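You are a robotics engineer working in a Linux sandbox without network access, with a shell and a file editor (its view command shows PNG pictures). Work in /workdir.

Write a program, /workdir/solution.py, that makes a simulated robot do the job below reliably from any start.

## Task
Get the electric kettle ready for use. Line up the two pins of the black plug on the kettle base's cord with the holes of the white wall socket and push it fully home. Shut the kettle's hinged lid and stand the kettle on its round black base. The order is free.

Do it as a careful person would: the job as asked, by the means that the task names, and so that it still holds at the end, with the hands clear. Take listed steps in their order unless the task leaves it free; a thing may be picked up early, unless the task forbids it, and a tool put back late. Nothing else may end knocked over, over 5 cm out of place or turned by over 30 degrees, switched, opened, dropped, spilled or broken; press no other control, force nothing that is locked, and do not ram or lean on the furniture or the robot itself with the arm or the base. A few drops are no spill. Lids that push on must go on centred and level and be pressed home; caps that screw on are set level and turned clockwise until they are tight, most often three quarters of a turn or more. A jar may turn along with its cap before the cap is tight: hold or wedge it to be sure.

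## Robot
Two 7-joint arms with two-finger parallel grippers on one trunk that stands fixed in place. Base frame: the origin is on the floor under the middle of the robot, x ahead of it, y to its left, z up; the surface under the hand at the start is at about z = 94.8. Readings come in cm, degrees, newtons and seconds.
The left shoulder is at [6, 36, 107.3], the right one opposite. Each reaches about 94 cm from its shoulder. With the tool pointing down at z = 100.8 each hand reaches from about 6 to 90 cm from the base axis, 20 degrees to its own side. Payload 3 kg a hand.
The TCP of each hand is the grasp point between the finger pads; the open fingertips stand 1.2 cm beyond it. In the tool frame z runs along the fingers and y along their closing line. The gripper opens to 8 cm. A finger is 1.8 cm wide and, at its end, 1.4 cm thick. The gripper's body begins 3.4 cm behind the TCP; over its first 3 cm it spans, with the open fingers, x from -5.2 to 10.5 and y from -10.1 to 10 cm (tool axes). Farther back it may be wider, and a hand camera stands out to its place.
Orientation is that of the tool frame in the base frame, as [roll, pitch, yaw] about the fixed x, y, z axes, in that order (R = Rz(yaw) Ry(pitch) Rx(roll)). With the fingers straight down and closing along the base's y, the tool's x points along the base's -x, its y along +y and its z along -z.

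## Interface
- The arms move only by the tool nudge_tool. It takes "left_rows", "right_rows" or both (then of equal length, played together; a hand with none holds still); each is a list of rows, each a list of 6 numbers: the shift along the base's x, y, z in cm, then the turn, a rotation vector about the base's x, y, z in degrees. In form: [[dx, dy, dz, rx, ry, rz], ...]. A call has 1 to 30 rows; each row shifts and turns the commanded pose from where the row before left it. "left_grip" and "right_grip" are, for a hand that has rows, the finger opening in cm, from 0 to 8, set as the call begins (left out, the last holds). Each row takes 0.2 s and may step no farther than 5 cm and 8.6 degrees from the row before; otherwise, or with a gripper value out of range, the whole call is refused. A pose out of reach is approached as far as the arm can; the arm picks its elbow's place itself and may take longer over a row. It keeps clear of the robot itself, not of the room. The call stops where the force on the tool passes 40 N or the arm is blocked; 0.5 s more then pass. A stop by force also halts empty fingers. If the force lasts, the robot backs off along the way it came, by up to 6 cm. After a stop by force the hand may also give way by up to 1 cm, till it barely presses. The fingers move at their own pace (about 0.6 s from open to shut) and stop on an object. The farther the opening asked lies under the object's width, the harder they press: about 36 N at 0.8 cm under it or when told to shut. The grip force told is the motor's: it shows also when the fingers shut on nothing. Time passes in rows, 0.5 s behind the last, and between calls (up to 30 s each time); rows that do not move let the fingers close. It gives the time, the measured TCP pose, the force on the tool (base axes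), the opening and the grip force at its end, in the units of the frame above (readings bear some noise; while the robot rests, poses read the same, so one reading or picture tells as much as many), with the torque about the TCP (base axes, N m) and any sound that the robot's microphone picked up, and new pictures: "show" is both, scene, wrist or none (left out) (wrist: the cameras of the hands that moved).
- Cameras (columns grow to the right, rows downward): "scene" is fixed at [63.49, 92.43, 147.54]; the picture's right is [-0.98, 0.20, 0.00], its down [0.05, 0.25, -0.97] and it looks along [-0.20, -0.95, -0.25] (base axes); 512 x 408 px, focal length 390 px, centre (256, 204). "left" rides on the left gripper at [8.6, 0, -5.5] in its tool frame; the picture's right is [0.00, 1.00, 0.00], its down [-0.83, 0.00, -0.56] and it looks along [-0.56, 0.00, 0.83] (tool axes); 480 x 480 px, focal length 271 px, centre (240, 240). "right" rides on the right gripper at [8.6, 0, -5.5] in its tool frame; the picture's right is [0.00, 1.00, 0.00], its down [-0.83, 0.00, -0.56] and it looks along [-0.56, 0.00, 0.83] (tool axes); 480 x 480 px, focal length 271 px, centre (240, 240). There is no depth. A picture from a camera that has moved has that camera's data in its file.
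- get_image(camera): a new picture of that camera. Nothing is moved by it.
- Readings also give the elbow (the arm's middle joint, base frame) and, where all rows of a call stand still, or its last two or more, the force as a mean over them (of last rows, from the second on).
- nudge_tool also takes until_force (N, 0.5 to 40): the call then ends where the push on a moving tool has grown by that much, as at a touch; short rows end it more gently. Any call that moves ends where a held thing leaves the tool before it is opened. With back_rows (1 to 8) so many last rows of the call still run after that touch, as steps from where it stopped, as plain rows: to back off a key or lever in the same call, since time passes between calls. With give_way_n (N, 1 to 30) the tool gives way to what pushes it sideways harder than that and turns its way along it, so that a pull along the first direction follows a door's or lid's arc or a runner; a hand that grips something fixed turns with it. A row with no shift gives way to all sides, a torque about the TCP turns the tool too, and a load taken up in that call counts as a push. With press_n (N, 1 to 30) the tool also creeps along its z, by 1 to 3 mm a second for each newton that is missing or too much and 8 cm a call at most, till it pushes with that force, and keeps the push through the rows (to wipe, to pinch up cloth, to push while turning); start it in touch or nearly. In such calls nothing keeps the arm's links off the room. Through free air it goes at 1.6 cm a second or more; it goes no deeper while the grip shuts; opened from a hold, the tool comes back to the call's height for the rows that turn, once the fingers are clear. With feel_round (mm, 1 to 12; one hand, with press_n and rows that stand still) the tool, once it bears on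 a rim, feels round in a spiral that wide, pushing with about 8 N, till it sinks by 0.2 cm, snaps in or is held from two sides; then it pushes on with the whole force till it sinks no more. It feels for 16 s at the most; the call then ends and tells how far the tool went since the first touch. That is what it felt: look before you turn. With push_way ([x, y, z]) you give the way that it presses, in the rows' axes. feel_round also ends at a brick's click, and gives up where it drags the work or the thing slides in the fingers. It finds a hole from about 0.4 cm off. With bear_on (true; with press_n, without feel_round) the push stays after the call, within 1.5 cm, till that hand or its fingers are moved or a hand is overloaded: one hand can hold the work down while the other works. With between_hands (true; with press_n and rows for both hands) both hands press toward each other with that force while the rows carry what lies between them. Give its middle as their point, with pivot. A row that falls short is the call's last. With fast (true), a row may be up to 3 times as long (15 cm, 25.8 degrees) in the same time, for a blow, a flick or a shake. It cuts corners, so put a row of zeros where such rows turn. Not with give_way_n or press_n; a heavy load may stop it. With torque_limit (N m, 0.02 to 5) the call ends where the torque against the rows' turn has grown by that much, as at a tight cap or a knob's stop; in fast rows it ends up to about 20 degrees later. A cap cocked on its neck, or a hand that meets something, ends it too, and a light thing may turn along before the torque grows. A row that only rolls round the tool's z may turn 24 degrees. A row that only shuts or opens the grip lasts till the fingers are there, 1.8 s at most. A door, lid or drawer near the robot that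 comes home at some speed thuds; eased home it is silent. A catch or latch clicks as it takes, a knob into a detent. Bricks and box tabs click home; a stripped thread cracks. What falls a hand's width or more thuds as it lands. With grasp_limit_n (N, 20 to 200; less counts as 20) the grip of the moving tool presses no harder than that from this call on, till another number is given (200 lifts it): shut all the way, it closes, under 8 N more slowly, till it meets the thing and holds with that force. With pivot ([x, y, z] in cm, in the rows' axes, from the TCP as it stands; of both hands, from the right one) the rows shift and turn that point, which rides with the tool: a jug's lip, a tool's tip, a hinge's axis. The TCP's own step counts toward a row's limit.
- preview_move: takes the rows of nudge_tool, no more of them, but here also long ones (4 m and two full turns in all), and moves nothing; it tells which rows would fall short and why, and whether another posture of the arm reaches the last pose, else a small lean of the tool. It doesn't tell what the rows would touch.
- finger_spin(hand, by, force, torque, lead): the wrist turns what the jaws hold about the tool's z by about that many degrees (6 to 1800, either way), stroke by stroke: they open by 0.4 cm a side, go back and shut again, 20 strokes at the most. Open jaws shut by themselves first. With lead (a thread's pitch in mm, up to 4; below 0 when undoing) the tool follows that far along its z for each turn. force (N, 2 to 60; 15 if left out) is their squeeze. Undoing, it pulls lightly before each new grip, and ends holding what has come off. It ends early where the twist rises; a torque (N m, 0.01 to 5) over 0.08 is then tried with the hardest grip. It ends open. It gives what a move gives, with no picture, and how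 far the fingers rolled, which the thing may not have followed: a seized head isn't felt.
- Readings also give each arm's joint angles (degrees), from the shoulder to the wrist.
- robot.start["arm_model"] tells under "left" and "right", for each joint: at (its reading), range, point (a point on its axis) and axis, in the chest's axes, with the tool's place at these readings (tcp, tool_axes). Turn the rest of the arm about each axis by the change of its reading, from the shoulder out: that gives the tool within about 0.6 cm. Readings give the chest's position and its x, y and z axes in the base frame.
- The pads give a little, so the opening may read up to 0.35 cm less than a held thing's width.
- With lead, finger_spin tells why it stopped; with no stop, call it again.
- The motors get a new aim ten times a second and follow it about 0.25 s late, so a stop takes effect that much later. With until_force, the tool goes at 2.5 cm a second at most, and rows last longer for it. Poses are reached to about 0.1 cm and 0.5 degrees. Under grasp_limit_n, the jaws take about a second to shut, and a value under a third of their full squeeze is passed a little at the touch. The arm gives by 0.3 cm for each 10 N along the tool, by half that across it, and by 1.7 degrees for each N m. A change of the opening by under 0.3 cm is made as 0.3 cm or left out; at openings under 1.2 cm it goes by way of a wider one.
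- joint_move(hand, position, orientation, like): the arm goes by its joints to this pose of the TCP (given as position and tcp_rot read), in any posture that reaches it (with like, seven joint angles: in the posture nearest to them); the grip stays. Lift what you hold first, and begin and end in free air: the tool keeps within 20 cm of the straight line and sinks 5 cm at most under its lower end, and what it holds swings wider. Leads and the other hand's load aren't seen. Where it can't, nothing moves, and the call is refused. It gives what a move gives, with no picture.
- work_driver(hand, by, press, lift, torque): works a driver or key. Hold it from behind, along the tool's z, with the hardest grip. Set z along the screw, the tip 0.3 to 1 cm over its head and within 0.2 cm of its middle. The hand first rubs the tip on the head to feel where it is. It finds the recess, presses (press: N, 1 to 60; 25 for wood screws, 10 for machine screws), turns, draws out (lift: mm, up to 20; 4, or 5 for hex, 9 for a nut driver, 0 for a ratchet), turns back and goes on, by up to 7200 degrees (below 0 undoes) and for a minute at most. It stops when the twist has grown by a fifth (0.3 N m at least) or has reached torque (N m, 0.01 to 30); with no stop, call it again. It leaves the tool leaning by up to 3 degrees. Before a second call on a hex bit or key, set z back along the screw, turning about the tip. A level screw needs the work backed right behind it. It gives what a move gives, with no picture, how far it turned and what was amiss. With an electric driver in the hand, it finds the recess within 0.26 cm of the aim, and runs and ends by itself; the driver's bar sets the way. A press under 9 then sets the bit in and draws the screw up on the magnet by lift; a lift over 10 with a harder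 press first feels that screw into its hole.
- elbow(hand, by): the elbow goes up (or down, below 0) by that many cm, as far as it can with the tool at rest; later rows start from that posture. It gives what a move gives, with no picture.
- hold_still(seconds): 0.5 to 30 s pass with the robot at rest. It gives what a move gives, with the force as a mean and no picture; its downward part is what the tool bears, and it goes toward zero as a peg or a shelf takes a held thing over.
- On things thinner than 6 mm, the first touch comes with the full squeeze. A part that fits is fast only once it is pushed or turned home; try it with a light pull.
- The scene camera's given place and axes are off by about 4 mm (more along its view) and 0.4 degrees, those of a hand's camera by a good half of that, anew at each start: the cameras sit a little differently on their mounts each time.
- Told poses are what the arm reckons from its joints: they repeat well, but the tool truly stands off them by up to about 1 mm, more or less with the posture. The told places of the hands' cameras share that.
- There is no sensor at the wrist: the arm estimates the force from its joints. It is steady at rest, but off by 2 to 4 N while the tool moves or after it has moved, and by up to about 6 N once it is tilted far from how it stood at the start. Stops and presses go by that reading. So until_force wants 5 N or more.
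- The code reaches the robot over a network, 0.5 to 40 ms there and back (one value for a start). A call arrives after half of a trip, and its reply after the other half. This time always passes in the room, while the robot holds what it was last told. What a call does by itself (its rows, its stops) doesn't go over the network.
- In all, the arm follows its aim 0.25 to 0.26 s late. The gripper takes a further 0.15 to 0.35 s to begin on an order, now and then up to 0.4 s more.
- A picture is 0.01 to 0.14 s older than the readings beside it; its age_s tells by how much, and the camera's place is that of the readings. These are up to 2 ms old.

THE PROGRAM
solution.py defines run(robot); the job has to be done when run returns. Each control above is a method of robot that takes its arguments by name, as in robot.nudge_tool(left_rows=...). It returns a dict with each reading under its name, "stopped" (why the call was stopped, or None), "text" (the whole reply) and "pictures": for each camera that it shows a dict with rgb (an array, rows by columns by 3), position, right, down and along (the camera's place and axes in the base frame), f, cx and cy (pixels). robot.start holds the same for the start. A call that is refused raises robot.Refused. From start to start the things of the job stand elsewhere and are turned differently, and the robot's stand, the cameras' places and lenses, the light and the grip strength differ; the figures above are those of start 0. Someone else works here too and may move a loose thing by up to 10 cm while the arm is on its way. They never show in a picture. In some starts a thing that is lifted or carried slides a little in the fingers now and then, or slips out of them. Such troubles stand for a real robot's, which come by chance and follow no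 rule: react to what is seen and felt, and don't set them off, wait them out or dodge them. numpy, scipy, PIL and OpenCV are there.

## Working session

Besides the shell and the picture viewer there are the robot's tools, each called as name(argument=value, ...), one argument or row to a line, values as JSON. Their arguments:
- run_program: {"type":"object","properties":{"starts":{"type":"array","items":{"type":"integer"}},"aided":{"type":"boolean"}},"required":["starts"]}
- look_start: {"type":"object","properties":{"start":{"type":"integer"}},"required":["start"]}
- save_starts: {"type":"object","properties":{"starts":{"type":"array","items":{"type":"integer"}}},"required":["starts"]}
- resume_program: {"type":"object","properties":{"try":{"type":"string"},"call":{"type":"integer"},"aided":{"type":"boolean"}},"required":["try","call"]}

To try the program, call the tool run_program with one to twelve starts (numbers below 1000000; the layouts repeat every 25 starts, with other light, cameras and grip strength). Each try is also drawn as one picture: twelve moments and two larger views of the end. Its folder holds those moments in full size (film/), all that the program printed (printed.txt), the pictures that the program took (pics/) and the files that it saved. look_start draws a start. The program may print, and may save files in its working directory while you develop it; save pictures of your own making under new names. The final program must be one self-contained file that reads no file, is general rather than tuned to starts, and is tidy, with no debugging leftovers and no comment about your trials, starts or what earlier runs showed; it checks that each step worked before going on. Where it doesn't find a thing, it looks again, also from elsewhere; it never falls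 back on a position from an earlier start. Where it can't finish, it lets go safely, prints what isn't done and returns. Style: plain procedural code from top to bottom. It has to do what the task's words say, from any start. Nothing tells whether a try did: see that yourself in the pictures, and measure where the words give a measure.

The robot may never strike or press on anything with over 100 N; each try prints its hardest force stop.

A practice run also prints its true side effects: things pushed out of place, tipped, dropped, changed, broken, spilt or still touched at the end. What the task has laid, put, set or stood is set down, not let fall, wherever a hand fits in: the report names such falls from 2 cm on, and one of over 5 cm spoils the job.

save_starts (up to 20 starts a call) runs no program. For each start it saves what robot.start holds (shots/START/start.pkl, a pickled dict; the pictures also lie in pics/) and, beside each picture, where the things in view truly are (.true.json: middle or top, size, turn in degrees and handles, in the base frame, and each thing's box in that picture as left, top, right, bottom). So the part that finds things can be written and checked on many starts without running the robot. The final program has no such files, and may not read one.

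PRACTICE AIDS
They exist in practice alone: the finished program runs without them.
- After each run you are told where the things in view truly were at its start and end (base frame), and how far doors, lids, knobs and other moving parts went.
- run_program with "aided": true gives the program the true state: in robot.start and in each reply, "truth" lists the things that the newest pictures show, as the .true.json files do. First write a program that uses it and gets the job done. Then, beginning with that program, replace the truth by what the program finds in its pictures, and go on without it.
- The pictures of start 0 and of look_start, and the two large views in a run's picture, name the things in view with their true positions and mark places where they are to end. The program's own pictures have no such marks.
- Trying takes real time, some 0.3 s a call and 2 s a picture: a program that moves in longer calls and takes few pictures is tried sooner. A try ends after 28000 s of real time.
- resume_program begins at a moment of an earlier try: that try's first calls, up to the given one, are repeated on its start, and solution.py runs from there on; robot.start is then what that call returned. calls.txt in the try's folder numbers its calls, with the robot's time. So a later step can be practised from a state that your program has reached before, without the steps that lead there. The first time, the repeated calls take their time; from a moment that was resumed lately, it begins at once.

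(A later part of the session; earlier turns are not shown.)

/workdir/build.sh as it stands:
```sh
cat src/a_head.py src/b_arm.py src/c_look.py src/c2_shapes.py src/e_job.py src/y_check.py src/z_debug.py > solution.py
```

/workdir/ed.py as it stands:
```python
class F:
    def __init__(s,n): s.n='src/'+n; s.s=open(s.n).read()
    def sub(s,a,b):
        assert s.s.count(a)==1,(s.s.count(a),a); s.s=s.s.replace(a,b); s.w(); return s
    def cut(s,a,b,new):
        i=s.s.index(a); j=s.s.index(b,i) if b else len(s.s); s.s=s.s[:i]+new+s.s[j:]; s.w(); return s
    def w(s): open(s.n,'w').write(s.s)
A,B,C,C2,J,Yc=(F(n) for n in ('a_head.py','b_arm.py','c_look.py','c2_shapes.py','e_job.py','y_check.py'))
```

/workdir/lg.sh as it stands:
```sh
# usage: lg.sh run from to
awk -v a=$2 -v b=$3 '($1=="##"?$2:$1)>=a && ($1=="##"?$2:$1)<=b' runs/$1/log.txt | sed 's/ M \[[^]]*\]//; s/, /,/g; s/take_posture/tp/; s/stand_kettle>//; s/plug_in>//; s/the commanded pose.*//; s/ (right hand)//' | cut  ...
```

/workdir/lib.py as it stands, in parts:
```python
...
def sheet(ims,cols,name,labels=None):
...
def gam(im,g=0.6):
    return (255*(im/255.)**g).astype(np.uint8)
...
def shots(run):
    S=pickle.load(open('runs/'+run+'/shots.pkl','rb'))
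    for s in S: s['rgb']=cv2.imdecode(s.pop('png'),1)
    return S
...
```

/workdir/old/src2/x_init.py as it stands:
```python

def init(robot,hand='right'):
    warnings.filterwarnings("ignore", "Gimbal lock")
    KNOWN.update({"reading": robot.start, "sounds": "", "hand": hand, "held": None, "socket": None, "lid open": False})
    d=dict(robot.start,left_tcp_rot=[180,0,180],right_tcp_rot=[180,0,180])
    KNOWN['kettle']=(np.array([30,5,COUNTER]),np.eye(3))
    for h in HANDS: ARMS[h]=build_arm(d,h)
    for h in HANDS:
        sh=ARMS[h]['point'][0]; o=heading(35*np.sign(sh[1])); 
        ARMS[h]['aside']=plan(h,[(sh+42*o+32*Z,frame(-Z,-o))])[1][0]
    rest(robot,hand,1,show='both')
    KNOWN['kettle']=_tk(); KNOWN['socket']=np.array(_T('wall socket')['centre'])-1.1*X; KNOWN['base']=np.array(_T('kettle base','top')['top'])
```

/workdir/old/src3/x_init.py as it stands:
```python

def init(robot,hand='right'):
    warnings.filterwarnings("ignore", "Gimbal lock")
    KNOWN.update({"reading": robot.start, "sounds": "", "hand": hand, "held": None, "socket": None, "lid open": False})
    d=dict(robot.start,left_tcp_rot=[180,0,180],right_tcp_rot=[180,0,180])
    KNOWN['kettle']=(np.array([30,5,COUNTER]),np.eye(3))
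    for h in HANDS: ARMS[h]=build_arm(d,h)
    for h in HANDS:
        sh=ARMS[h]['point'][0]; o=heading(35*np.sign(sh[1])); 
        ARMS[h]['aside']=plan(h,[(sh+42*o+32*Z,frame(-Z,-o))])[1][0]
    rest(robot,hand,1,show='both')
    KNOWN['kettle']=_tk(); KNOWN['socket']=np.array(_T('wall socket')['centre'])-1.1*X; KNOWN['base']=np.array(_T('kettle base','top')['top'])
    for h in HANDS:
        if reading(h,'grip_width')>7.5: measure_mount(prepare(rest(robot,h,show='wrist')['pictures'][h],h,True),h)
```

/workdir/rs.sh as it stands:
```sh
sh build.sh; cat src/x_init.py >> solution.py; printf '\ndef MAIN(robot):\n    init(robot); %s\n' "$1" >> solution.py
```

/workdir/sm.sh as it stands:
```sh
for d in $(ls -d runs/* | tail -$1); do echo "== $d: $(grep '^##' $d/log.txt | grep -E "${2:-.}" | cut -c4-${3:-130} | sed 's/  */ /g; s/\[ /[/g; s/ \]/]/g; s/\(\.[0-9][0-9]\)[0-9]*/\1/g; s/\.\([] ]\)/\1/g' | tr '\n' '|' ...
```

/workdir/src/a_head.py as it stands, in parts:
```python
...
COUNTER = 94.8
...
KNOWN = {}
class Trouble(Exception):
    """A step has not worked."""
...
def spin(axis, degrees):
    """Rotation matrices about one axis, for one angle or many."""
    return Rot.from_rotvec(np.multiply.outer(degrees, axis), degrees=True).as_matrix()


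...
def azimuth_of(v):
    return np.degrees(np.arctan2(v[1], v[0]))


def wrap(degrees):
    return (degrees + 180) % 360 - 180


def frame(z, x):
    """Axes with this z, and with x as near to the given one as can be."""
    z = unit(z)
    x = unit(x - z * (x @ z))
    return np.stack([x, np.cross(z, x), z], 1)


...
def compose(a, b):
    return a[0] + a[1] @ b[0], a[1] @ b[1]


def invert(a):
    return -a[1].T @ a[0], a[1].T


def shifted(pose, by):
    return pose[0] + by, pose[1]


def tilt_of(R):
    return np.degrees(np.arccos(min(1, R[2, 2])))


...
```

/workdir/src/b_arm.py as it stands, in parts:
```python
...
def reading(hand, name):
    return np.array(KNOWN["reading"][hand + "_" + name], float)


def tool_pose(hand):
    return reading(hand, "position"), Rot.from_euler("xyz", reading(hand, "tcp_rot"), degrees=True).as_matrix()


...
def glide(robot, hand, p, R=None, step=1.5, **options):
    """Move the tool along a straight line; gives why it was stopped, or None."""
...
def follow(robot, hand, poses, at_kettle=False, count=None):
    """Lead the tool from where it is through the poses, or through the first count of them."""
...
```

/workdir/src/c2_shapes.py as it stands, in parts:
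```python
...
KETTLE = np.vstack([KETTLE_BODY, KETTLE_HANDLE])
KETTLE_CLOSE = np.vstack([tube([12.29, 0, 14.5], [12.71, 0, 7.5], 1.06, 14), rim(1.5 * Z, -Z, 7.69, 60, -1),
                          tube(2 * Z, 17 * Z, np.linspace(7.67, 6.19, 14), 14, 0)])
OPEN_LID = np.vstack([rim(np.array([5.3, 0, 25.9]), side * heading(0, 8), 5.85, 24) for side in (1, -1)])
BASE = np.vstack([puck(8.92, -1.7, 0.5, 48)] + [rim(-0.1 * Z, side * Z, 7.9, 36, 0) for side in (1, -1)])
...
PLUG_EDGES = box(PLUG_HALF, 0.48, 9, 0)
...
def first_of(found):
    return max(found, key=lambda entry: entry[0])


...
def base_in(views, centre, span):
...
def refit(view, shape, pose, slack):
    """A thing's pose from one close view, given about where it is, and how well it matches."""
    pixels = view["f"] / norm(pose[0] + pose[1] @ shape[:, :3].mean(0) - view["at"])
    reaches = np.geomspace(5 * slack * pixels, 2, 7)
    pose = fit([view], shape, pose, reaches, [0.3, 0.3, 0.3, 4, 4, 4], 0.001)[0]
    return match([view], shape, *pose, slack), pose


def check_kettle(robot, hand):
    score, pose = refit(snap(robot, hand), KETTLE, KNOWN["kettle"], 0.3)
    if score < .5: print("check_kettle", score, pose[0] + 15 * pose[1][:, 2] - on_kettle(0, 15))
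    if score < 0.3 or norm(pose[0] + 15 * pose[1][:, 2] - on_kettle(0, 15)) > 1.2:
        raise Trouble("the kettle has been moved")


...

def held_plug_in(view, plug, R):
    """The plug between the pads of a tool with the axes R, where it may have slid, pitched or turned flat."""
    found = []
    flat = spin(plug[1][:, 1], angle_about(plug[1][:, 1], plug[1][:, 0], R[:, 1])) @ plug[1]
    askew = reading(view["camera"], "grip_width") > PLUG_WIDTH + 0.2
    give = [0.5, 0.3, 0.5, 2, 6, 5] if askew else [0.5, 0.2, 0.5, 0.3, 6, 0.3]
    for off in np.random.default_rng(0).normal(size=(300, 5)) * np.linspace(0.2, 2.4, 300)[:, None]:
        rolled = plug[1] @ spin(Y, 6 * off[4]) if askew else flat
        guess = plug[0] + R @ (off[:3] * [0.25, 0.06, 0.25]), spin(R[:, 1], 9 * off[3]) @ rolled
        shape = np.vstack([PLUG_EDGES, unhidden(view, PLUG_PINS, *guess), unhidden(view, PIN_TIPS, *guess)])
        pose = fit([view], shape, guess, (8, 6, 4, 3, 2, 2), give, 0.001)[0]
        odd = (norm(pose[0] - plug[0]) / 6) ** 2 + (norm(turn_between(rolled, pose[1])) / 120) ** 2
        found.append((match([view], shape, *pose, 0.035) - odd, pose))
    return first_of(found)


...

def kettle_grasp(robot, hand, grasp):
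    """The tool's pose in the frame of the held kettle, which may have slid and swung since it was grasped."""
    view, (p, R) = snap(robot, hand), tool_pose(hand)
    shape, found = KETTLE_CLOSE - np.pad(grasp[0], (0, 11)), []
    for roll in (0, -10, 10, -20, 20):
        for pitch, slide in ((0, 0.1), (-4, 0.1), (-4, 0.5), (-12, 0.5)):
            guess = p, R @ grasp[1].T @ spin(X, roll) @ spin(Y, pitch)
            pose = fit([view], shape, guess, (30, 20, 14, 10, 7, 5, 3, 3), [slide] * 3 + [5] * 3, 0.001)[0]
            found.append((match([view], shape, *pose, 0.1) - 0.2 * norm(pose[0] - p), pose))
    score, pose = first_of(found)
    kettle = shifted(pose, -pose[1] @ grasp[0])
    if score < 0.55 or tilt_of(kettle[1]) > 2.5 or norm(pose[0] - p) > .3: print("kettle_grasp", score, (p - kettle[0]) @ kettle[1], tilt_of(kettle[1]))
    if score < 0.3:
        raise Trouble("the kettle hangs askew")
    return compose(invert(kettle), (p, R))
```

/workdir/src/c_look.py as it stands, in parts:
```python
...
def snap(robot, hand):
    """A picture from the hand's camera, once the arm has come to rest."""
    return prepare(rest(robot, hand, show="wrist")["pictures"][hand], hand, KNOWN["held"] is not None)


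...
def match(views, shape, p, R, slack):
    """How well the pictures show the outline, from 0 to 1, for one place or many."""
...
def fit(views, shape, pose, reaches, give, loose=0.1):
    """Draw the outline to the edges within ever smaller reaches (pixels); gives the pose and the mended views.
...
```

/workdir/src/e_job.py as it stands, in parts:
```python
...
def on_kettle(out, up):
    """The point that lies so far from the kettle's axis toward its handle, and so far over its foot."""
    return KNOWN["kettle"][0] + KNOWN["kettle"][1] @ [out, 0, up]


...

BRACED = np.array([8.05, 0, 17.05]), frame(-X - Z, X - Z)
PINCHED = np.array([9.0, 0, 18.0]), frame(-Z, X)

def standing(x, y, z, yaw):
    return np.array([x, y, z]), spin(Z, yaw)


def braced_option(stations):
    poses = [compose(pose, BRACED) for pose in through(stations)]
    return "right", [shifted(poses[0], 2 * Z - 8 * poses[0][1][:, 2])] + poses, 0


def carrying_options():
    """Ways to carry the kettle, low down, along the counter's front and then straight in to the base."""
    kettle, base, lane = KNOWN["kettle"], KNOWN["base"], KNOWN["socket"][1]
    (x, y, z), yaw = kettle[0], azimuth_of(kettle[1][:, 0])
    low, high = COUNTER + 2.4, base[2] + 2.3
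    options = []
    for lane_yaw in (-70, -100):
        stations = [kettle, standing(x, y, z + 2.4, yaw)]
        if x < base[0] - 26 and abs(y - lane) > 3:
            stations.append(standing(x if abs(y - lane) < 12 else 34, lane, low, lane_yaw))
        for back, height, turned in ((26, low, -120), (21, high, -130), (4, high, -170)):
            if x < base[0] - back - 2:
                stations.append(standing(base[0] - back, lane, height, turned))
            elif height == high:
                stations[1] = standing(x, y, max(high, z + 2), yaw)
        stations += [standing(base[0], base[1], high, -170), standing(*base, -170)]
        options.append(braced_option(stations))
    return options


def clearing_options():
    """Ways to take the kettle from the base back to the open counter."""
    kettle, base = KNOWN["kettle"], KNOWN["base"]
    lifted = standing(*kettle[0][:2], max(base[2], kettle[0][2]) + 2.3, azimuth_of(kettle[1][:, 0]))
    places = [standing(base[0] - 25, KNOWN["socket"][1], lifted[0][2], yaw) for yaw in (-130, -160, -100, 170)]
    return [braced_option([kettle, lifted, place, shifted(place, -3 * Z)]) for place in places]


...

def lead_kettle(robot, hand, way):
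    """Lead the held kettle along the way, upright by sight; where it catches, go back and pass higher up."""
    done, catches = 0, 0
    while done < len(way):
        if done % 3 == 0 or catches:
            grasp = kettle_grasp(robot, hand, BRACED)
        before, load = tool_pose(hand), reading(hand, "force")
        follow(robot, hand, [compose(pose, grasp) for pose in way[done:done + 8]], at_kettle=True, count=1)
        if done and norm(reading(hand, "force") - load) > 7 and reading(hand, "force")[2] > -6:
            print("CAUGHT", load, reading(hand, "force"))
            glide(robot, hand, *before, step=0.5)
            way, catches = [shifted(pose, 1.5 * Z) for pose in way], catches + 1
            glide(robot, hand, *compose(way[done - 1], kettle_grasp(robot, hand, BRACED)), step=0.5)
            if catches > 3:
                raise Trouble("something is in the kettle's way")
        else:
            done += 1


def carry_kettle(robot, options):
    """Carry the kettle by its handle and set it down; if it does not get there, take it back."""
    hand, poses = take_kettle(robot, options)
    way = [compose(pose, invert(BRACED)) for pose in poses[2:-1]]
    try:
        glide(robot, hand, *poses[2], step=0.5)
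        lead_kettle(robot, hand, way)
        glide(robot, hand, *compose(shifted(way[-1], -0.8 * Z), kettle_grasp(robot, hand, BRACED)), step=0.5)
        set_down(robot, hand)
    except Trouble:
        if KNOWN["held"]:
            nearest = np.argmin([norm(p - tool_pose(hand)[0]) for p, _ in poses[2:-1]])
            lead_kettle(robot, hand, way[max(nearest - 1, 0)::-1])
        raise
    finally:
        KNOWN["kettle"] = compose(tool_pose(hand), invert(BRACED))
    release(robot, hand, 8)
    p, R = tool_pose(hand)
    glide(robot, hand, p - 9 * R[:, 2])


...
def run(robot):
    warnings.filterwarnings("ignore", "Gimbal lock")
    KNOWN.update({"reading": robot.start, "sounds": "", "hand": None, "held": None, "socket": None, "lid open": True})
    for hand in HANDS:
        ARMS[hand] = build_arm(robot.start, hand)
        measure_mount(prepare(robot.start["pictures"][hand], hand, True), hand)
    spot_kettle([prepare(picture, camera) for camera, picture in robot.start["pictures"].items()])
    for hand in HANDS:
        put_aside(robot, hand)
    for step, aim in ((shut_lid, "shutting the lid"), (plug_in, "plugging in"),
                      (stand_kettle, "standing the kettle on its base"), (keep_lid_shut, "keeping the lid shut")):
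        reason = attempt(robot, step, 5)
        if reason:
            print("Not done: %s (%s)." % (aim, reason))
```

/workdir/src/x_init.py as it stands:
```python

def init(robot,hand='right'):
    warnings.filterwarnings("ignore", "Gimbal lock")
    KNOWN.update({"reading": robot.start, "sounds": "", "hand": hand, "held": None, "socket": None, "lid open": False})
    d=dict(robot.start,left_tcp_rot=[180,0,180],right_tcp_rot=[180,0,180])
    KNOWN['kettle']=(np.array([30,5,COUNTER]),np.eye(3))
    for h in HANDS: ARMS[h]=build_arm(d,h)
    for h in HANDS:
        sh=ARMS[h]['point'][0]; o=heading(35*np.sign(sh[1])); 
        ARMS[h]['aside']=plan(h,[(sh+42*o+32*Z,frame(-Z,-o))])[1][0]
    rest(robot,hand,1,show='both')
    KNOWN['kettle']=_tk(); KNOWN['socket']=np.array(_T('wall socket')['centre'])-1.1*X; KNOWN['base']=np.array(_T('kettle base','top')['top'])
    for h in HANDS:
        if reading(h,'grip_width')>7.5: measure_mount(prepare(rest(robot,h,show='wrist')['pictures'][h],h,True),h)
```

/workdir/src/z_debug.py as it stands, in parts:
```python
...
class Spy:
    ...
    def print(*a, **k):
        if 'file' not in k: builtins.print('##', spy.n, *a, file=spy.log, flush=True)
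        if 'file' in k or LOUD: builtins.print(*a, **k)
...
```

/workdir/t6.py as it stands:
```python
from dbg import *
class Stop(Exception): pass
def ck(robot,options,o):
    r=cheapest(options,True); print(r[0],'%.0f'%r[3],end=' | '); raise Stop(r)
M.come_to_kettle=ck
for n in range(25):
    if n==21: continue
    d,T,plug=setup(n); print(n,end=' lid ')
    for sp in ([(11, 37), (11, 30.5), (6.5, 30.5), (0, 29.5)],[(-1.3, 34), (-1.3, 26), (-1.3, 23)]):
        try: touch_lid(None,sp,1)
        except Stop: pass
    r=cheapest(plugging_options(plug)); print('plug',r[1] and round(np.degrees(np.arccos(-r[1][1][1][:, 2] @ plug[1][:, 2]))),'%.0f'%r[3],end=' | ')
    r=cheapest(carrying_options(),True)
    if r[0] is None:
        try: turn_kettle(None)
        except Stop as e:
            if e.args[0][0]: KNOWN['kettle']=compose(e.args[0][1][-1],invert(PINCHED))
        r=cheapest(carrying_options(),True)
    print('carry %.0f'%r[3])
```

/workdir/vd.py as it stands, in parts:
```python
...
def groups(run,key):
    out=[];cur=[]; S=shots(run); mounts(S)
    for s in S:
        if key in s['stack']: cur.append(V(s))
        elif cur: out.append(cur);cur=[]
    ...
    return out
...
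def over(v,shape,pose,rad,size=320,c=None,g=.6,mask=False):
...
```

```bash
cd /workdir; cat > /tmp/e.py <<'EOF'
from ed import *
J.cut('def carrying_options():','def clearing_options','''def carrying_options():
    """Ways to carry the kettle low down to the base: along the counter's front, in, and across short of the cord."""
    kettle, base, (wall, lane, _) = KNOWN["kettle"], KNOWN["base"], KNOWN["socket"]
    (x, y, z), yaw = kettle[0], azimuth_of(kettle[1][:, 0])
    low, high, corner = COUNTER + 2.4, base[2] + 2.3, min(wall - 20, base[0] - 4)
    options = []
    for lane_yaw in (-70, -100):
        stations = [kettle, standing(x, y, z + 2.4, yaw)]
        if x < corner - 20 and abs(y - lane) > 3:
            stations.append(standing(x if abs(y - lane) < 12 else 34, lane, low, lane_yaw))
        for back, height, turned in ((20, low, -120), (15, high, -130), (0, high, -160)):
            if x < corner - back - 2:
                stations.append(standing(corner - back, lane, height, turned))
            elif height == high:
                stations[1] = standing(x, y, max(high, z + 2), yaw)
        stations += [standing(corner + 2, 0.85 * base[1] + 0.15 * lane, high, -170),
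                     standing(base[0], base[1], high, -170), standing(*base, -170)]
        options.append(braced_option(stations))
    return options


''')
J.sub('''if done and norm(reading(hand, "force") - load) > 7 and reading(hand, "force")[2] > -6:''','''if done and norm(np.maximum(reading(hand, "force") - load, [-np.inf, -np.inf, 0])) > 5.2:''')
C2.cut('def check_kettle(','def held_plug_in','''def confirm(thing, place, seen):
    """Have a thing sought anew if it is not seen at its place, unless that very place has now been found twice."""
    again = KNOWN["doubted"] is not None and norm(place - KNOWN["doubted"]) < 0.6
    KNOWN["doubted"] = None
    if not seen and not again:
        KNOWN["doubted"] = place
        raise Trouble("the %s has been moved" % thing)


def check_kettle(robot, hand):
    score, (p, R) = refit(snap(robot, hand), KETTLE, KNOWN["kettle"], 0.3)
    confirm("kettle", on_kettle(8, 15), score > 0.3 and norm(p + 15 * R[:, 2] - on_kettle(0, 15)) < 1.6)


def check_plug(robot, hand, plug):
    score, (p, _) = refit(snap(robot, hand), PLUG_EDGES, plug, 0.1)
    confirm("plug", plug[0], score > 0.35 and norm(p - plug[0]) < 0.9)


''')
J.sub('''"held": None, "socket": None, "lid open": True})''','''"held": None, "doubted": None,
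                  "socket": None, "lid open": True})''')
F('x_init.py').sub('"held": None,','"held": None, "doubted": None,')
EOF
PYTHONPATH=. python /tmp/e.py; sh build.sh; python t6.py | sed 's/.*carry/c/' | tr '\n' ' '
```

```text
c 43 c 55 c 51 c 67 c 77 c 82 c 45 c 158 c 48 c 53 c 44 c 100 c 58 c 64 c 52 c 51 c 79 c 43 c 54 c 47 c 56 c 41 c 63 c 62 
```

run_program(
  starts=[2,7,12,14,16,19],
  aided=true,
)

```text
start 2: the program ran to its end; ended at 360 s after 224 calls; force stops 0; side effects: none; picture: runs/023_start2/film.png
truly, at the start (base frame, cm): kettle plug middle [77.5, -27.9, 96.9], turned 29.0 degrees; wall socket middle [100.2, -26.5, 103.6], turned -90.0 degrees; kettle lid middle [33.6, 11.0, 120.4], turned to 81.8 degrees (shut 0.0, open 82.0); kettle middle [34.9, 9.2, 104.6], turned 123.0 degrees; kettle base top [89.9, -13.6, 96.5], turned -169.0 degrees
truly, at the end (base frame, cm): kettle plug middle [98.8, -26.5, 103.6], turned -90.0 degrees; wall socket middle [100.2, -26.5, 103.6], turned -90.0 degrees; kettle lid middle [90.7, -12.7, 116.3], turned to -0.0 degrees (shut 0.0, open 82.0); kettle middle [88.0, -13.2, 106.2], turned -170.0 degrees; kitchen scale middle [85.0, -40.0, 95.7], turned -90.0 degrees; kettle base cord middle [92.6, -25.1, 97.5]; dish cloth middle [63.2, -32.2, 94.9], its own corners [[52.8, -21.4, 95.1], [52.2, -42.0, 94.9], [73.1, -42.7, 94.9], [73.6, -22.0, 94.9]], 100% lying open; teacup middle [107.0, -32.0, 113.1], turned -40.0 degrees; kettle base middle [91.0, -12.5, 95.9], turned -146.0 degrees; teacup middle [107.0, -19.5, 113.1], turned -50.0 degrees; kettle switch middle [83.9, -4.1, 98.6], turned to 0.0 degrees (shut 0.0, open 14.0); breaded croquette middle [61.5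, -8.0, 96.2]; light switch rocker middle [98.3, -52.0, 134.3], turned to 7.0 degrees (shut -7.0, open 7.0); breaded croquette middle [62.4, -2.6, 96.2]; teacup middle [107.0, -7.0, 113.1], turned -60.0 degrees; steel pan middle [61.5, 0.0, 96.8], turned -90.0 degrees
truly, parts that move: kettle lid turns from 0 (shut) to 82 (open) degrees: 81.8 at the start, -0 to 81.8 on the way, -0 at the end; kettle switch turns from 0 (shut) to 14 (open) degrees: 0 at the start, 0 to 0 on the way, 0 at the end; kitchen scale tare button slides from 0 (shut) to 2 (open) mm: -0 at the start, -0 to -0 on the way, -0 at the end; light switch rocker turns from -7 (shut) to 7 (open) degrees: 7 at the start, 7 to 7 on the way, 7 at the end

start 7: the program ran to its end; ended at 307 s after 186 calls; force stops 0; side effects: none; picture: runs/023_start7/film.png
truly, at the start (base frame, cm): kettle plug middle [78.2, -21.2, 96.9], turned 80.0 degrees; wall socket middle [95.2, -21.5, 103.6], turned -90.0 degrees; kettle lid middle [37.9, -1.3, 120.4], turned to 81.8 degrees (shut 0.0, open 82.0); kettle middle [38.0, -3.5, 104.6], turned 93.0 degrees; kettle base top [78.0, -5.2, 96.5], turned -90.0 degrees
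truly, at the end (base frame, cm): kettle plug middle [93.8, -21.5, 103.6], turned -90.0 degrees; wall socket middle [95.2, -21.5, 103.6], turned -90.0 degrees; kettle lid middle [78.7, -5.6, 116.3], turned to -0.0 degrees (shut 0.0, open 82.0); kettle middle [75.9, -6.0, 106.2], turned -170.0 degrees; dish cloth middle [58.2, -27.2, 94.9], its own corners [[47.8, -16.4, 95.1], [47.2, -37.0, 94.9], [68.1, -37.7, 94.9], [68.6, -17.0, 94.9]], 100% lying open; kitchen scale middle [80.0, -35.0, 95.7], turned -90.0 degrees; breaded croquette middle [56.6, -3.0, 96.2]; kettle base middle [79.5, -5.6, 95.9], turned -77.0 degrees; kettle switch middle [71.9, 3.1, 98.6], turned to 0.0 degrees (shut 0.0, open 14.0); breaded croquette middle [57.5, 2.4, 96.2]; kettle base cord middle [91.3, -16.1, 97.7]; steel pan middle [56.5, 5.0, 96.8], turned -90.0 degrees; breaded croquette middle [56.6, 7.6, 96.2]; teacup middle [102.0, -27.0, 113.1], turned -40.0 degrees; teacup middle [102.0, -14.5, 113.1], turned -50.0 degrees; breaded croquette middle [55.7, 12.9, 96.2]
truly, parts that move: kettle lid turns from 0 (shut) to 82 (open) degrees: 81.8 at the start, -0 to 81.8 on the way, -0 at the end; kettle switch turns from 0 (shut) to 14 (open) degrees: 0 at the start, 0 to 14 on the way, 0 at the end; soap pump slides from 0 (shut) to 14 (open) mm: -0 at the start, -0 to -0 on the way, -0 at the end; kitchen scale tare button slides from 0 (shut) to 2 (open) mm: -0 at the start, -0 to -0 on the way, -0 at the end

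start 12: the program ran to its end; ended at 435 s after 257 calls; force stops 0; side effects: none; picture: runs/023_start12/film.png
truly, at the start (base frame, cm): kettle plug middle [81.0, -19.5, 96.9], turned -171.0 degrees; wall socket middle [95.2, -21.5, 103.6], turned -90.0 degrees; kettle lid middle [31.0, 12.6, 120.4], turned to 81.8 degrees (shut 0.0, open 82.0); kettle middle [29.3, 13.9, 104.6], turned -38.0 degrees; kettle base top [78.0, -5.2, 96.5], turned -90.0 degrees
truly, at the end (base frame, cm): kettle plug middle [93.8, -21.5, 103.6], turned -90.0 degrees; wall socket middle [95.2, -21.5, 103.6], turned -90.0 degrees; kettle lid middle [80.0, -5.6, 116.3], turned to -0.0 degrees (shut 0.0, open 82.0); kettle middle [77.2, -6.0, 106.2], turned -170.0 degrees; dish cloth middle [58.2, -27.2, 94.9], its own corners [[47.8, -16.4, 95.1], [47.2, -37.0, 94.9], [68.1, -37.7, 94.9], [68.6, -17.0, 94.9]], 100% lying open; kitchen scale middle [80.0, -35.0, 95.7], turned -90.0 degrees; breaded croquette middle [56.5, -3.0, 96.2]; kettle base middle [80.0, -5.4, 95.9], turned -76.0 degrees; kettle switch middle [73.2, 3.1, 98.6], turned to 0.0 degrees (shut 0.0, open 14.0); breaded croquette middle [57.4, 2.4, 96.2]; kettle base cord middle [92.5, -15.5, 97.0]; steel pan middle [56.5, 5.0, 96.8], turned -90.0 degrees; teacup middle [102.0, -27.0, 113.1], turned -40.0 degrees; breaded croquette middle [56.6, 7.6, 96.2]; teacup middle [102.0, -14.5, 113.1], turned -50.0 degrees; breaded croquette middle [55.7, 13.0, 96.2]
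truly, parts that move: kettle lid turns from 0 (shut) to 82 (open) degrees: 81.8 at the start, -0 to 81.8 on the way, -0 at the end; kettle switch turns from 0 (shut) to 14 (open) degrees: 0 at the start, 0 to 0 on the way, 0 at the end; kitchen scale tare button slides from 0 (shut) to 2 (open) mm: -0 at the start, -0 to -0 on the way, -0 at the end; light switch rocker turns from -7 (shut) to 7 (open) degrees: 7 at the start, 7 to 7 on the way, 7 at the end; soap pump slides from 0 (shut) to 14 (open) mm: -0 at the start, -0 to -0 on the way, -0 at the end

start 14: the program ran to its end; ended at 454 s after 272 calls; force stops 0; side effects: none; picture: runs/023_start14/film.png
truly, at the start (base frame, cm): kettle plug middle [80.3, -23.8, 96.9], turned -63.0 degrees; wall socket middle [95.2, -26.5, 103.6], turned -90.0 degrees; kettle lid middle [28.7, 1.7, 120.4], turned to 81.8 degrees (shut 0.0, open 82.0); kettle middle [28.1, 3.8, 104.6], turned -74.0 degrees; kettle base top [78.0, -10.2, 96.5], turned -90.0 degrees
truly, at the end (base frame, cm): kettle plug middle [93.8, -26.5, 103.6], turned -90.0 degrees; wall socket middle [95.2, -26.5, 103.6], turned -90.0 degrees; kettle lid middle [81.0, -9.0, 116.3], turned to -0.0 degrees (shut 0.0, open 82.0); kettle middle [78.2, -9.4, 106.2], turned -171.0 degrees; kitchen scale middle [80.0, -40.0, 95.7], turned -90.0 degrees; dish cloth middle [58.2, -32.2, 94.9], its own corners [[47.8, -21.4, 95.1], [47.2, -42.0, 94.9], [68.1, -42.7, 94.9], [68.6, -22.0, 94.9]], 100% lying open; kettle base cord middle [92.0, -19.3, 96.8]; kettle base middle [81.2, -9.0, 95.9], turned -59.0 degrees; teacup middle [102.0, -32.0, 113.1], turned -40.0 degrees; teacup middle [102.0, -19.5, 113.1], turned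 -50.0 degrees; breaded croquette middle [56.5, -8.0, 96.2]; kettle switch middle [74.3, -0.3, 98.6], turned to 0.0 degrees (shut 0.0, open 14.0); breaded croquette middle [57.4, -2.6, 96.2]; light switch rocker middle [93.3, -52.0, 134.3], turned to 7.0 degrees (shut -7.0, open 7.0); teacup middle [102.0, -7.0, 113.1], turned -60.0 degrees; steel pan middle [56.5, 0.0, 96.8], turned -90.0 degrees
truly, parts that move: kettle lid turns from 0 (shut) to 82 (open) degrees: 81.8 at the start, -0 to 81.8 on the way, -0 at the end; kettle switch turns from 0 (shut) to 14 (open) degrees: 0 at the start, 0 to 0 on the way, 0 at the end; spray bottle trigger turns from 0 (shut) to 20 (open) degrees: -0 at the start, -0 to -0 on the way, -0 at the end; light switch rocker turns from -7 (shut) to 7 (open) degrees: 7 at the start, 7 to 7 on the way, 7 at the end; kitchen scale tare button slides from 0 (shut) to 2 (open) mm: -0 at the start, -0 to -0 on the way, -0 at the end; soap pump slides from 0 (shut) to 14 (open) mm: -0 at the start, -0 to -0 on the way, -0 at the end

start 16: the program ran to its end; ended at 374 s after 219 calls; force stops 0; side effects: none; picture: runs/023_start16/film.png
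truly, at the start (base frame, cm): kettle plug middle [79.2, -11.6, 96.9], turned 87.0 degrees; wall socket middle [95.2, -11.5, 103.6], turned -90.0 degrees; kettle lid middle [34.3, 1.6, 120.4], turned to 81.8 degrees (shut 0.0, open 82.0); kettle middle [32.1, 1.4, 104.6], turned 3.0 degrees; kettle base top [81.5, 4.3, 96.5], turned -95.0 degrees
truly, at the end (base frame, cm): kettle plug middle [93.7, -11.5, 103.6], turned -90.0 degrees; wall socket middle [95.2, -11.5, 103.6], turned -90.0 degrees; kettle lid middle [81.7, 5.7, 116.3], turned to -0.0 degrees (shut 0.0, open 82.0); kettle middle [79.0, 5.2, 106.2], turned -170.0 degrees; dish cloth middle [58.2, -17.2, 94.9], its own corners [[47.8, -6.4, 95.1], [47.2, -27.0, 94.9], [68.1, -27.7, 94.9], [68.6, -7.0, 94.9]], 100% lying open; kitchen scale middle [80.0, -25.0, 95.7], turned -90.0 degrees; kettle base cord middle [92.2, -6.1, 97.7]; kettle base middle [82.0, 5.8, 95.9], turned -86.0 degrees; teacup middle [102.0, -17.0, 113.1], turned -40.0 degrees; breaded croquette middle [56.5, 7.0, 96.2]; teacup middle [102.0, -4.5, 113.1], turned -50.0 degrees; kettle switch middle [74.9, 14.3, 98.6], turned to 0.0 degrees (shut 0.0, open 14.0); breaded croquette middle [57.4, 12.4, 96.2]; steel pan middle [56.5, 15.0, 96.8], turned -90.0 degrees; light switch rocker middle [93.3, -37.0, 134.3], turned to 7.0 degrees (shut -7.0, open 7.0); teacup middle [102.0, 8.0, 113.1], turned -60.0 degrees
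truly, parts that move: kettle lid turns from 0 (shut) to 82 (open) degrees: 81.8 at the start, -0 to 81.8 on the way, -0 at the end; kettle switch turns from 0 (shut) to 14 (open) degrees: 0 at the start, 0 to 0 on the way, 0 at the end; soap pump slides from 0 (shut) to 14 (open) mm: -0 at the start, -0 to -0 on the way, -0 at the end; light switch rocker turns from -7 (shut) to 7 (open) degrees: 7 at the start, 7 to 7 on the way, 7 at the end; kitchen scale tare button slides from 0 (shut) to 2 (open) mm: -0 at the start, -0 to -0 on the way, -0 at the end

start 19: the program ran to its end; ended at 493 s after 309 calls; force stops 0; side effects: none; picture: runs/023_start19/film.png
truly, at the start (base frame, cm): kettle plug middle [78.0, -28.1, 96.8], turned 43.0 degrees; wall socket middle [100.2, -26.5, 103.6], turned -90.0 degrees; kettle lid middle [35.0, 12.3, 120.4], turned to 81.8 degrees (shut 0.0, open 82.0); kettle middle [36.0, 10.3, 104.6], turned 115.0 degrees; kettle base top [85.1, -10.6, 96.5], turned -94.0 degrees; kettle switch middle [43.7, 16.6, 97.0], turned to 0.0 degrees (shut 0.0, open 14.0)
truly, at the end (base frame, cm): kettle plug middle [98.7, -26.5, 103.6], turned -90.0 degrees; wall socket middle [100.2, -26.5, 103.6], turned -90.0 degrees; kettle lid middle [85.8, -9.2, 116.3], turned to -0.0 degrees (shut 0.0, open 82.0); kettle middle [83.1, -9.6, 106.2], turned -170.0 degrees; dish cloth middle [63.2, -32.2, 94.9], its own corners [[52.8, -21.3, 95.1], [52.2, -42.0, 94.9], [73.1, -42.7, 94.9], [73.6, -22.0, 94.9]], 100% lying open; kitchen scale middle [85.0, -40.0, 95.7], turned -90.0 degrees; kitchen scale tare button middle [76.4, -45.5, 96.7], slid to -0.0 (shut 0.0, open 0.2); kettle base cord middle [96.5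, -22.1, 96.9]; kettle base middle [85.9, -9.1, 95.9], turned -79.0 degrees; breaded croquette middle [61.5, -8.0, 96.2]; teacup middle [107.0, -32.0, 113.1], turned -40.0 degrees; kettle switch middle [79.1, -0.5, 98.6], turned to 0.0 degrees (shut 0.0, open 14.0); teacup middle [107.0, -19.5, 113.1], turned -50.0 degrees; breaded croquette middle [62.4, -2.6, 96.2]; steel pan middle [61.5, 0.0, 96.8], turned -90.0 degrees; breaded croquette middle [61.6, 2.7, 96.2]
truly, parts that move: kettle lid turns from 0 (shut) to 82 (open) degrees: 81.8 at the start, -0 to 81.8 on the way, -0 at the end; kettle switch turns from 0 (shut) to 14 (open) degrees: 0 at the start, 0 to 0 on the way, 0 at the end; kitchen scale tare button slides from 0 (shut) to 2 (open) mm: -0 at the start, -0 to -0 on the way, -0 at the end
```

```bash
cd /workdir; sh sm.sh 6 'TROU|CAU|FEEL|pushed|seated|kettle_grasp|Not|E [bsk]|before|Trace'
```

```text
== runs/023_start12: 96 pushed snap [-17.1 -0.3 -4.9]|130 TROUBLE stand_kettle the kettle has been moved|164 CAUGHT [-0.1 2 -12] [0.1 4.8 -2.4]|165 TROUBLE stand_kettle the kettle has slipped out of the fingers|257 seated 0.75 [0.36 0.08 0.02] 0.72 0.17|
== runs/023_start14: 49 E socket 0.91 [-0.1 0.3 -0.1]|100 pushed snap [-20.8 -3 -4.4]|138 TROUBLE stand_kettle something is in the fingers' way|173 kettle_grasp 0.37 [8.05 -0.08 17.02] 4.40|175 CAUGHT [-1.6 -1.5 5.1] [-4 4.9 1.8]|177 kettle_grasp 0.44 [8.04 -0.07 17.05] 1.90|178 TROUBLE stand_kettle the kettle has slipped out of the fingers|190 E base 0.69 [-0.1 0.3 -0.1]|272 seated 0.75 [0.23 0.14 -0.08] 0.49 0.04|
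== runs/023_start16: 100 pushed snap [-18.2 -3 -4.7]|140 kettle_grasp 0.34 [8.04 0.1 17.05] 5.10|142 CAUGHT [0 2.3 -10.7] [0.6 3.4 -3.8]|144 kettle_grasp 0.33 [8.05 0.08 17.05] 5.58|145 TROUBLE stand_kettle the kettle has slipped out of the fingers|219 seated 0.75 [0.19 0.06 -0.09] 0.31 0.14|
== runs/023_start19: 153 pushed [-34.4 -0.6 -2]|160 pushed snap [-25.3 1.3 -0.3]|232 TROUBLE stand_kettle the kettle has been moved|308 seated 0.73 [0.17 0.06 -0.01] 0.25 0.06|
== runs/023_start2: 100 pushed snap [-22.5 -0.9 -2]|223 seated 0.74 [0.25 0.06 -0] 0.83 0.06|
== runs/023_start7: 98 pushed snap [-19.8 -5 -2.8]|114 E base 0.59 [-0.8 0.2 -0.1]|186 seated 0.75 [0.58 -0.13 0.17] 0.88 0.07|
```

```bash
cd /workdir; f(){ echo == $1; sh lg.sh $1 $2 $3 300 | sed 's/carry_kettle>//; s/lead_kettle>//; s/plug\[[^ ]*//; s/ \[[-0-9,]*\] F/ F/; s/take_kettle>//; s/the force on the tool changed by as much as was asked//' | grep -v travel| cut -c1-150; }; f 023_start12 159 165; f 023_start14 136 138;  f 023_start14 166 178; f 023_start16 133 145; python - <<'EOF'
from lib import *
last=None
for s in shots('023_start7'):
    t=s['truth'].get('kettle switchcentre')
    v=t and (t['now'],t['centre'])
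    if v!=last: print(s['n'],s['stack'][-2:],v)
    last=v
ims=[];lab=[]
for r,ns in (('023_start14',[173,177]),('023_start16',[136,140,144]),('023_start12',[163])):
    for s in shots(r):
        if s['n'] in ns: ims.append(cv2.resize(gam(s['rgb'],.7),(330,330),interpolation=cv2.INTER_AREA)); lab.append('%s %d'%(r[9:],s['n']))
sheet(ims,3,'v/a.png',lab)
EOF
```

```text
== 023_start12
159 278.3 reach>glide r [38.64,4.37,111.91] F [-0.8,1.3,-2.8] w 6.01    ttle[34.8,7.4,104.6]/-40.0/0
160 279.6 take r [38.66,4.35,111.91] F [-0.4,0.8,-2.9] w 2.38    ttle[34.9,7.5,104.6]/-40.0/0
161 281.1 glide r [38.54,4.38,114.25] F [-1.7,2.6,-13.1] w 2.38    ttle[34.9,7.5,106.9]/-41.0/0
162 282.0 kettle_grasp>snap r [38.57,4.35,114.26] F [-1.8,2.2,-12.9] w 2.38    ttle[34.9,7.5,106.9]/-41.0/0
163 283.1 follow>tp r [38.45,4.11,114.19] F [-0.1,2.0,-12.0] w 2.38    ttle[34.6,7.4,107.0]/-40.0/1
164 284.2 follow>tp r [38.36,-0.74,114.49] F [0.1,4.8,-2.4] w 2.22    ttle[35.6,2.8,104.6]/-52.0/0
## 164 CAUGHT [ -0.1   2.  -12. ] [ 0.1  4.8 -2.4]
165 285.9 glide r [38.57,0.69,115.25] F [-0.2,2.2,-1.8] w 0.0  stopped in row 4: the held thing left the tool; 
## 165 TROUBLE stand_kettle the kettle has slipped out of the fingers
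== 023_start14
136 234.8 come_to_kettle>check_kettle>snap r [31.08,-6.28,119.55] F [-2.9,0.6,1.9] w 7.98    ttle[28.1,3.8,104.6]/-74.0/0
137 235.9 come_to_kettle r [31.08,-6.28,119.55] F [-3.0,0.5,1.9] w 5.99    ttle[28.1,3.8,104.6]/-74.0/0
138 238.4 reach>glide r [30.41,-4.1,116.46] F [-3.8,0.1,2.4] w 5.99  stopped in row 10: ; the  ttle[32.4,-1.0,104.6]/-71.0/0
## 138 TROUBLE stand_kettle something is in the fingers' way
== 023_start14
168 291.1 come_to_kettle>check_kettle>snap r [35.86,-11.03,119.54] F [-3.8,1.4,1.2] w 7.17    ttle[32.4,-1.0,104.6]/-71.0/0
169 292.3 come_to_kettle r [35.86,-11.03,119.54] F [-3.6,1.5,1.2] w 5.99    ttle[32.4,-1.0,104.6]/-71.0/0
170 296.9 reach>glide r [34.07,-5.63,111.87] F [-4.0,-0.8,2.0] w 5.99    ttle[32.4,-1.0,104.6]/-71.0/0
171 298.2 take r [34.07,-5.63,111.92] F [-2.7,-1.0,1.4] w 2.38    ttle[32.5,-1.0,104.6]/-71.0/0
172 299.7 glide r [34.06,-5.63,114.37] F [-2.8,0.7,3.3] w 2.27    ttle[32.6,-1.1,104.6]/-72.0/0
173 300.6 kettle_grasp>snap r [34.06,-5.63,114.37] F [-2.8,-0.7,3.7] w 2.27    ttle[32.6,-1.1,104.6]/-72.0/0
## 173 kettle_grasp 0.3743599360751471 [ 8.05 -0.08 17.02] 4.405167152797592
174 301.6 follow>tp r [34.04,-5.73,114.38] F [-1.6,-1.5,5.1] w 2.27    ttle[32.6,-1.1,104.6]/-72.0/0
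175 302.6 follow>tp r [34.33,-10.33,114.25] F [-4.0,4.9,1.8] w 2.24    ttle[32.8,-4.6,105.0]/-72.0/7
## 175 CAUGHT [-1.6 -1.5  5.1] [-4.   4.9  1.8]
176 305.1 glide r [34.18,-5.89,114.54] F [-3.0,-4.5,8.5] w 2.16    ttle[32.7,-1.3,104.6]/-72.0/0
177 306.0 kettle_grasp>snap r [34.19,-5.84,114.55] F [-2.7,-3.8,7.7] w 2.13    ttle[32.7,-1.2,104.6]/-72.0/0
## 177 kettle_grasp 0.4418731176053867 [ 8.04 -0.07 17.05] 1.9002116644094864
178 307.1 glide r [33.87,-5.54,115.29] F [-2.6,-0.5,0.8] w 0.0  stopped in row 3: the held thing left the tool; 
## 178 TROUBLE stand_kettle the kettle has slipped out of the fingers
== 023_start16
135 235.5 come_to_kettle>check_kettle>snap r [42.65,1.93,119.51] F [-0.5,1.2,-2.8] w 7.98    ttle[32.1,1.4,104.6]/3.0/0
136 236.6 come_to_kettle r [42.65,1.93,119.51] F [-0.5,1.0,-3.0] w 5.98    ttle[32.1,1.4,104.6]/3.0/0
137 241.2 reach>glide r [37.04,1.75,111.89] F [1.1,2.5,-3.0] w 5.98    ttle[32.1,1.4,104.6]/3.0/0
138 242.5 take r [37.07,1.71,111.9] F [0.7,2.9,-2.9] w 2.39    ttle[32.1,1.4,104.6]/3.0/0
139 244.0 glide r [36.96,1.65,114.26] F [-0.7,2.4,-10.8] w 2.37    ttle[32.3,1.4,104.8]/3.0/1
140 244.9 kettle_grasp>snap r [37.02,1.64,114.29] F [-0.8,2.4,-11.1] w 2.37    ttle[32.3,1.4,104.8]/3.0/1
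## 140 kettle_grasp 0.3470200977052664 [ 8.04  0.1  17.05] 5.106774852941418
141 245.9 follow>tp r [37.01,1.72,114.3] F [0.0,2.3,-10.7] w 2.37    ttle[32.2,1.3,104.8]/4.0/1
142 247.0 follow>tp r [37.9,-2.94,114.45] F [0.6,3.4,-3.8] w 2.42    ttle[33.1,-2.1,104.6]/-11.0/0
## 142 CAUGHT [  0.    2.3 -10.7] [ 0.6  3.4 -3.8]
143 249.5 glide r [37.05,1.77,114.45] F [2.4,-1.3,9.8] w 2.24    ttle[32.2,1.4,104.6]/4.0/0
144 250.4 kettle_grasp>snap r [37.05,1.77,114.45] F [2.4,-0.6,9.5] w 2.24    ttle[32.2,1.4,104.6]/4.0/0
## 144 kettle_grasp 0.33290744167092773 [ 8.05  0.08 17.05] 5.5873249819195445
145 251.7 glide r [36.85,1.76,115.33] F [0.3,3.1,-2.4] w 0.0  stopped in row 3: the held thing left the tool; 
## 145 TROUBLE stand_kettle the kettle has slipped out of the fingers
6 ['look', 'snap'] (0.0, [47.6, -0.6, 97.0])
138 ['kettle_grasp', 'snap'] (14.0, [47.4, -0.6, 98.4])
142 ['kettle_grasp', 'snap'] (0.0, [48.5, -8.6, 99.3])
146 ['kettle_grasp', 'snap'] (0.0, [44.5, -20.6, 99.2])
150 ['kettle_grasp', 'snap'] (0.0, [35.9, -28.4, 99.2])
154 ['kettle_grasp', 'snap'] (0.0, [26.7, -30.0, 99.2])
158 ['kettle_grasp', 'snap'] (0.0, [35.6, -25.3, 99.2])
162 ['kettle_grasp', 'snap'] (0.0, [45.6, -20.5, 99.8])
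166 ['kettle_grasp', 'snap'] (0.0, [56.5, -16.8, 100.8])
170 ['kettle_grasp', 'snap'] (0.0, [66.7, -9.3, 100.7])
174 ['kettle_grasp', 'snap'] (-0.0, [71.7, 3.1, 100.7])
180 ['look', 'snap'] (0.0, [71.9, 3.1, 98.6])
```

View /workdir/v/a.png

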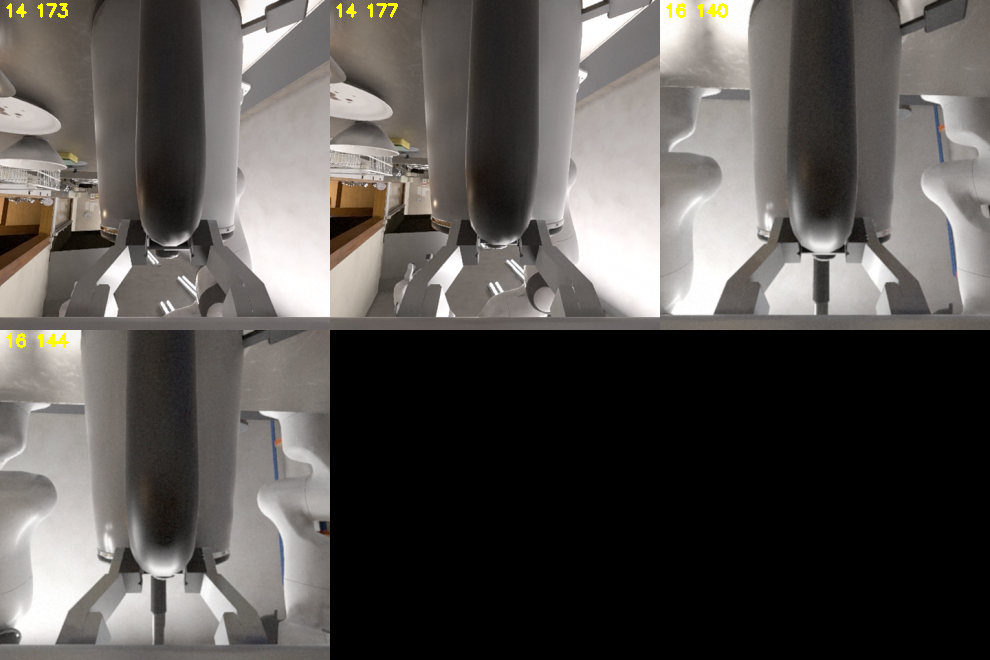

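```bash
cd /workdir; cat > /tmp/e.py <<'EOF'
from ed import *
C2.cut('def kettle_grasp(',None,'''def kettle_grasp(robot, hand):
    """The tool's pose in the frame of the held kettle, which may have slid and swung since it was grasped."""
    view, (p, R) = snap(robot, hand), tool_pose(hand)
    shape, found = KETTLE_CLOSE - np.pad(BRACED[0], (0, 11)), []
    for roll in (0, -10, 10, -20, 20):
        for pitch, sunk, slide in ((0, 0, 0.1), (-4, 0, 0.1), (-4, 0, 0.5), (-12, 0, 0.5), (0, 1, 0.3), (0, 2, 0.3)):
            guess = p - sunk * Z, R @ BRACED[1].T @ spin(X, roll) @ spin(Y, pitch)
            pose = fit([view], shape, guess, (30, 20, 14, 10, 7, 5, 3, 3), [slide] * 3 + [5] * 3, 0.001)[0]
            found.append((match([view], shape, *pose, 0.1) - min(0.1, 0.2 * norm(pose[0] - p)), pose))
    score, pose = first_of(found)
    kettle = shifted(pose, -pose[1] @ BRACED[0])
    if score < 0.55 or tilt_of(kettle[1]) > 2.5 or norm(pose[0] - p) > .3: print("kettle_grasp", score, (p - kettle[0]) @ kettle[1], tilt_of(kettle[1]))
    if score < 0.35 or norm(pose[0] - p) > 1.2 or reading(hand, "grip_width") < HANDLE_WIDTH - 0.12:
        raise Trouble("the kettle is slipping")
    return compose(invert(kettle), (p, R))


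''')
C2.sub('OPEN_LID =','''HANDLE_WIDTH = 2.4
BRACED = np.array([8.05, 0, 17.05]), frame(-X - Z, X - Z)
PINCHED = np.array([9.0, 0, 18.0]), frame(-Z, X)
OPEN_LID =''')
J.cut('BRACED = np','def standing','')
J.s=J.s.replace('kettle_grasp(robot, hand, BRACED)','kettle_grasp(robot, hand)').replace('[2.4]','[HANDLE_WIDTH]'); J.w()
J.cut('def lead_kettle(','def carry_kettle','''def lead_kettle(robot, hand, way):
    """Lead the held kettle along the way, upright by sight; where it catches, go back and pass higher up."""
    done, catches, grasp = 0, 0, kettle_grasp(robot, hand)
    while done < len(way):
        before, load, width = tool_pose(hand), reading(hand, "force"), reading(hand, "grip_width")
        follow(robot, hand, [compose(pose, grasp) for pose in way[done:done + 8]], at_kettle=True, count=1)
        caught = done and norm(np.maximum(reading(hand, "force") - load, [-np.inf, -np.inf, 0])) > 5.2
        if caught or catches or done % 2 or abs(reading(hand, "grip_width") - width) > 0.05:
            grasp = kettle_grasp(robot, hand)
        if caught:
            print("CAUGHT", load, reading(hand, "force"))
            glide(robot, hand, *before, step=0.5)
            if catches > 1:
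                raise Trouble("something is in the kettle's way")
            way, catches, grasp = [shifted(pose, 1.5 * Z) for pose in way], catches + 1, kettle_grasp(robot, hand)
            glide(robot, hand, *compose(way[done - 1], grasp), step=0.5)
        else:
            done += 1


''')
J.sub('''        stations = [kettle, standing(x, y, z + 2.4, yaw)]
        if x < corner''','''        stations = [standing(x, y, z + 2.4, yaw)]
        if x < corner''')
J.sub('stations[1] = standing(x, y, max(high, z + 2), yaw)','stations[0] = standing(x, y, max(high, z + 2), yaw)')
J.sub('''base[0] - 4)
    options = []
''','''base[0] - 4)
    start, options = [kettle], []
    if abs(wrap(yaw + LEVER_AZIMUTH)) < 75 and x > 31:
        # Drawn out before it is lifted, the switch lever cannot catch under anything.
        x = max(30, x - 4)
        start.append(standing(x, y, z + 0.8, yaw))
''')
J.sub('options.append(braced_option(stations))','options.append(braced_option(start + stations))')
C2.sub('HANDLE_WIDTH = 2.4\n','HANDLE_WIDTH = 2.4\nLEVER_AZIMUTH = -62\n')
EOF
PYTHONPATH=. python /tmp/e.py; sh build.sh; python t6.py | sed 's/.*carry/c/' | tr '\n' ' '; cat > t9.py <<'EOF'
from vd import *
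import glob
from multiprocessing import Pool
def f(r):
    out=[]; sc=[]
    of=M.first_of
    def ff(x):
        y=of(x); L.append(y); return y
    for g in groups(r[5:],'kettle_grasp'):
        for v in g:
            L=[]; M.first_of=ff; M.print=lambda *a:None
            M.snap=lambda *a:v; KNOWN['reading']=v['reading']
            try: kettle_grasp(None,'right'); e=''
            except Trouble: e='T'
            M.first_of=of
            d=norm(L[-1][1][0]-tool_pose('right')[0]); sc.append(L[-1][0])
            if e or d>.3: out.append('%d %.2f d%.1f%s'%(v['n'],L[-1][0],d,e))
    return '%s min %.2f %s'%(r[5:],min(sc or [0]),' | '.join(out))
for s in Pool(2).imap(f,sorted(glob.glob('runs/02[23]*')+glob.glob('runs/01[45]*'))): print(s)
EOF
OMP_NUM_THREADS=1 python t9.py; cat > t10.py <<'EOF'
from vd import *
g=groups('023_start7','find_base')[0]; t=np.array(g[-1]['truth']['kettle basetop']['top'])
s,p=base_in(g,t,(13,13)); print(s,p-t)
pose,seen=fit(g,BASE,(t,np.eye(3)),(3,2,2),[3,3,1,1,1,.01]); print(match(seen,BASE,*pose,.3),pose[0]-t,tilt_of(pose[1]))
sheet([over(v,BASE,(p,np.eye(3)),12,400) for v in g],3,'v/a.png')
EOF
python t10.py
```

```text
c 43 c 55 c 51 c 67 c 77 c 82 c 45 c 120 c 48 c 53 c 44 c 100 c 58 c 64 c 52 c 51 c 79 c 43 c 54 c 47 c 56 c 41 c 63 c 62 014_start0 min 0.67 
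014_start24 min 0.67 
014_start5 min 0.69 
014_start6 min 0.66 
015_start10 min 0.68 
015_start11 min 0.68 
015_start20 min 0.63 
015_start24 min 0.62 
015_start8 min 0.65 
015_start9 min 0.12 335 0.12 d0.0T
022_start1 min 0.62 
022_start13 min 0.64 
022_start2 min 0.62 
022_start3 min 0.64 
022_start4 min 0.65 
022_start9 min 0.62 
023_start12 min 0.62 
023_start14 min 0.44 173 0.49 d2.1T | 177 0.44 d0.1T
023_start16 min 0.33 140 0.38 d2.0T | 144 0.33 d0.1T
023_start19 min 0.61 
023_start2 min 0.59 
023_start7 min 0.65 
0.7228343600318544 [ 0.15 -0.25  0.02]
0.7228707510327537 [ 0.14 -0.25  0.03] 0.15517951997074342
```

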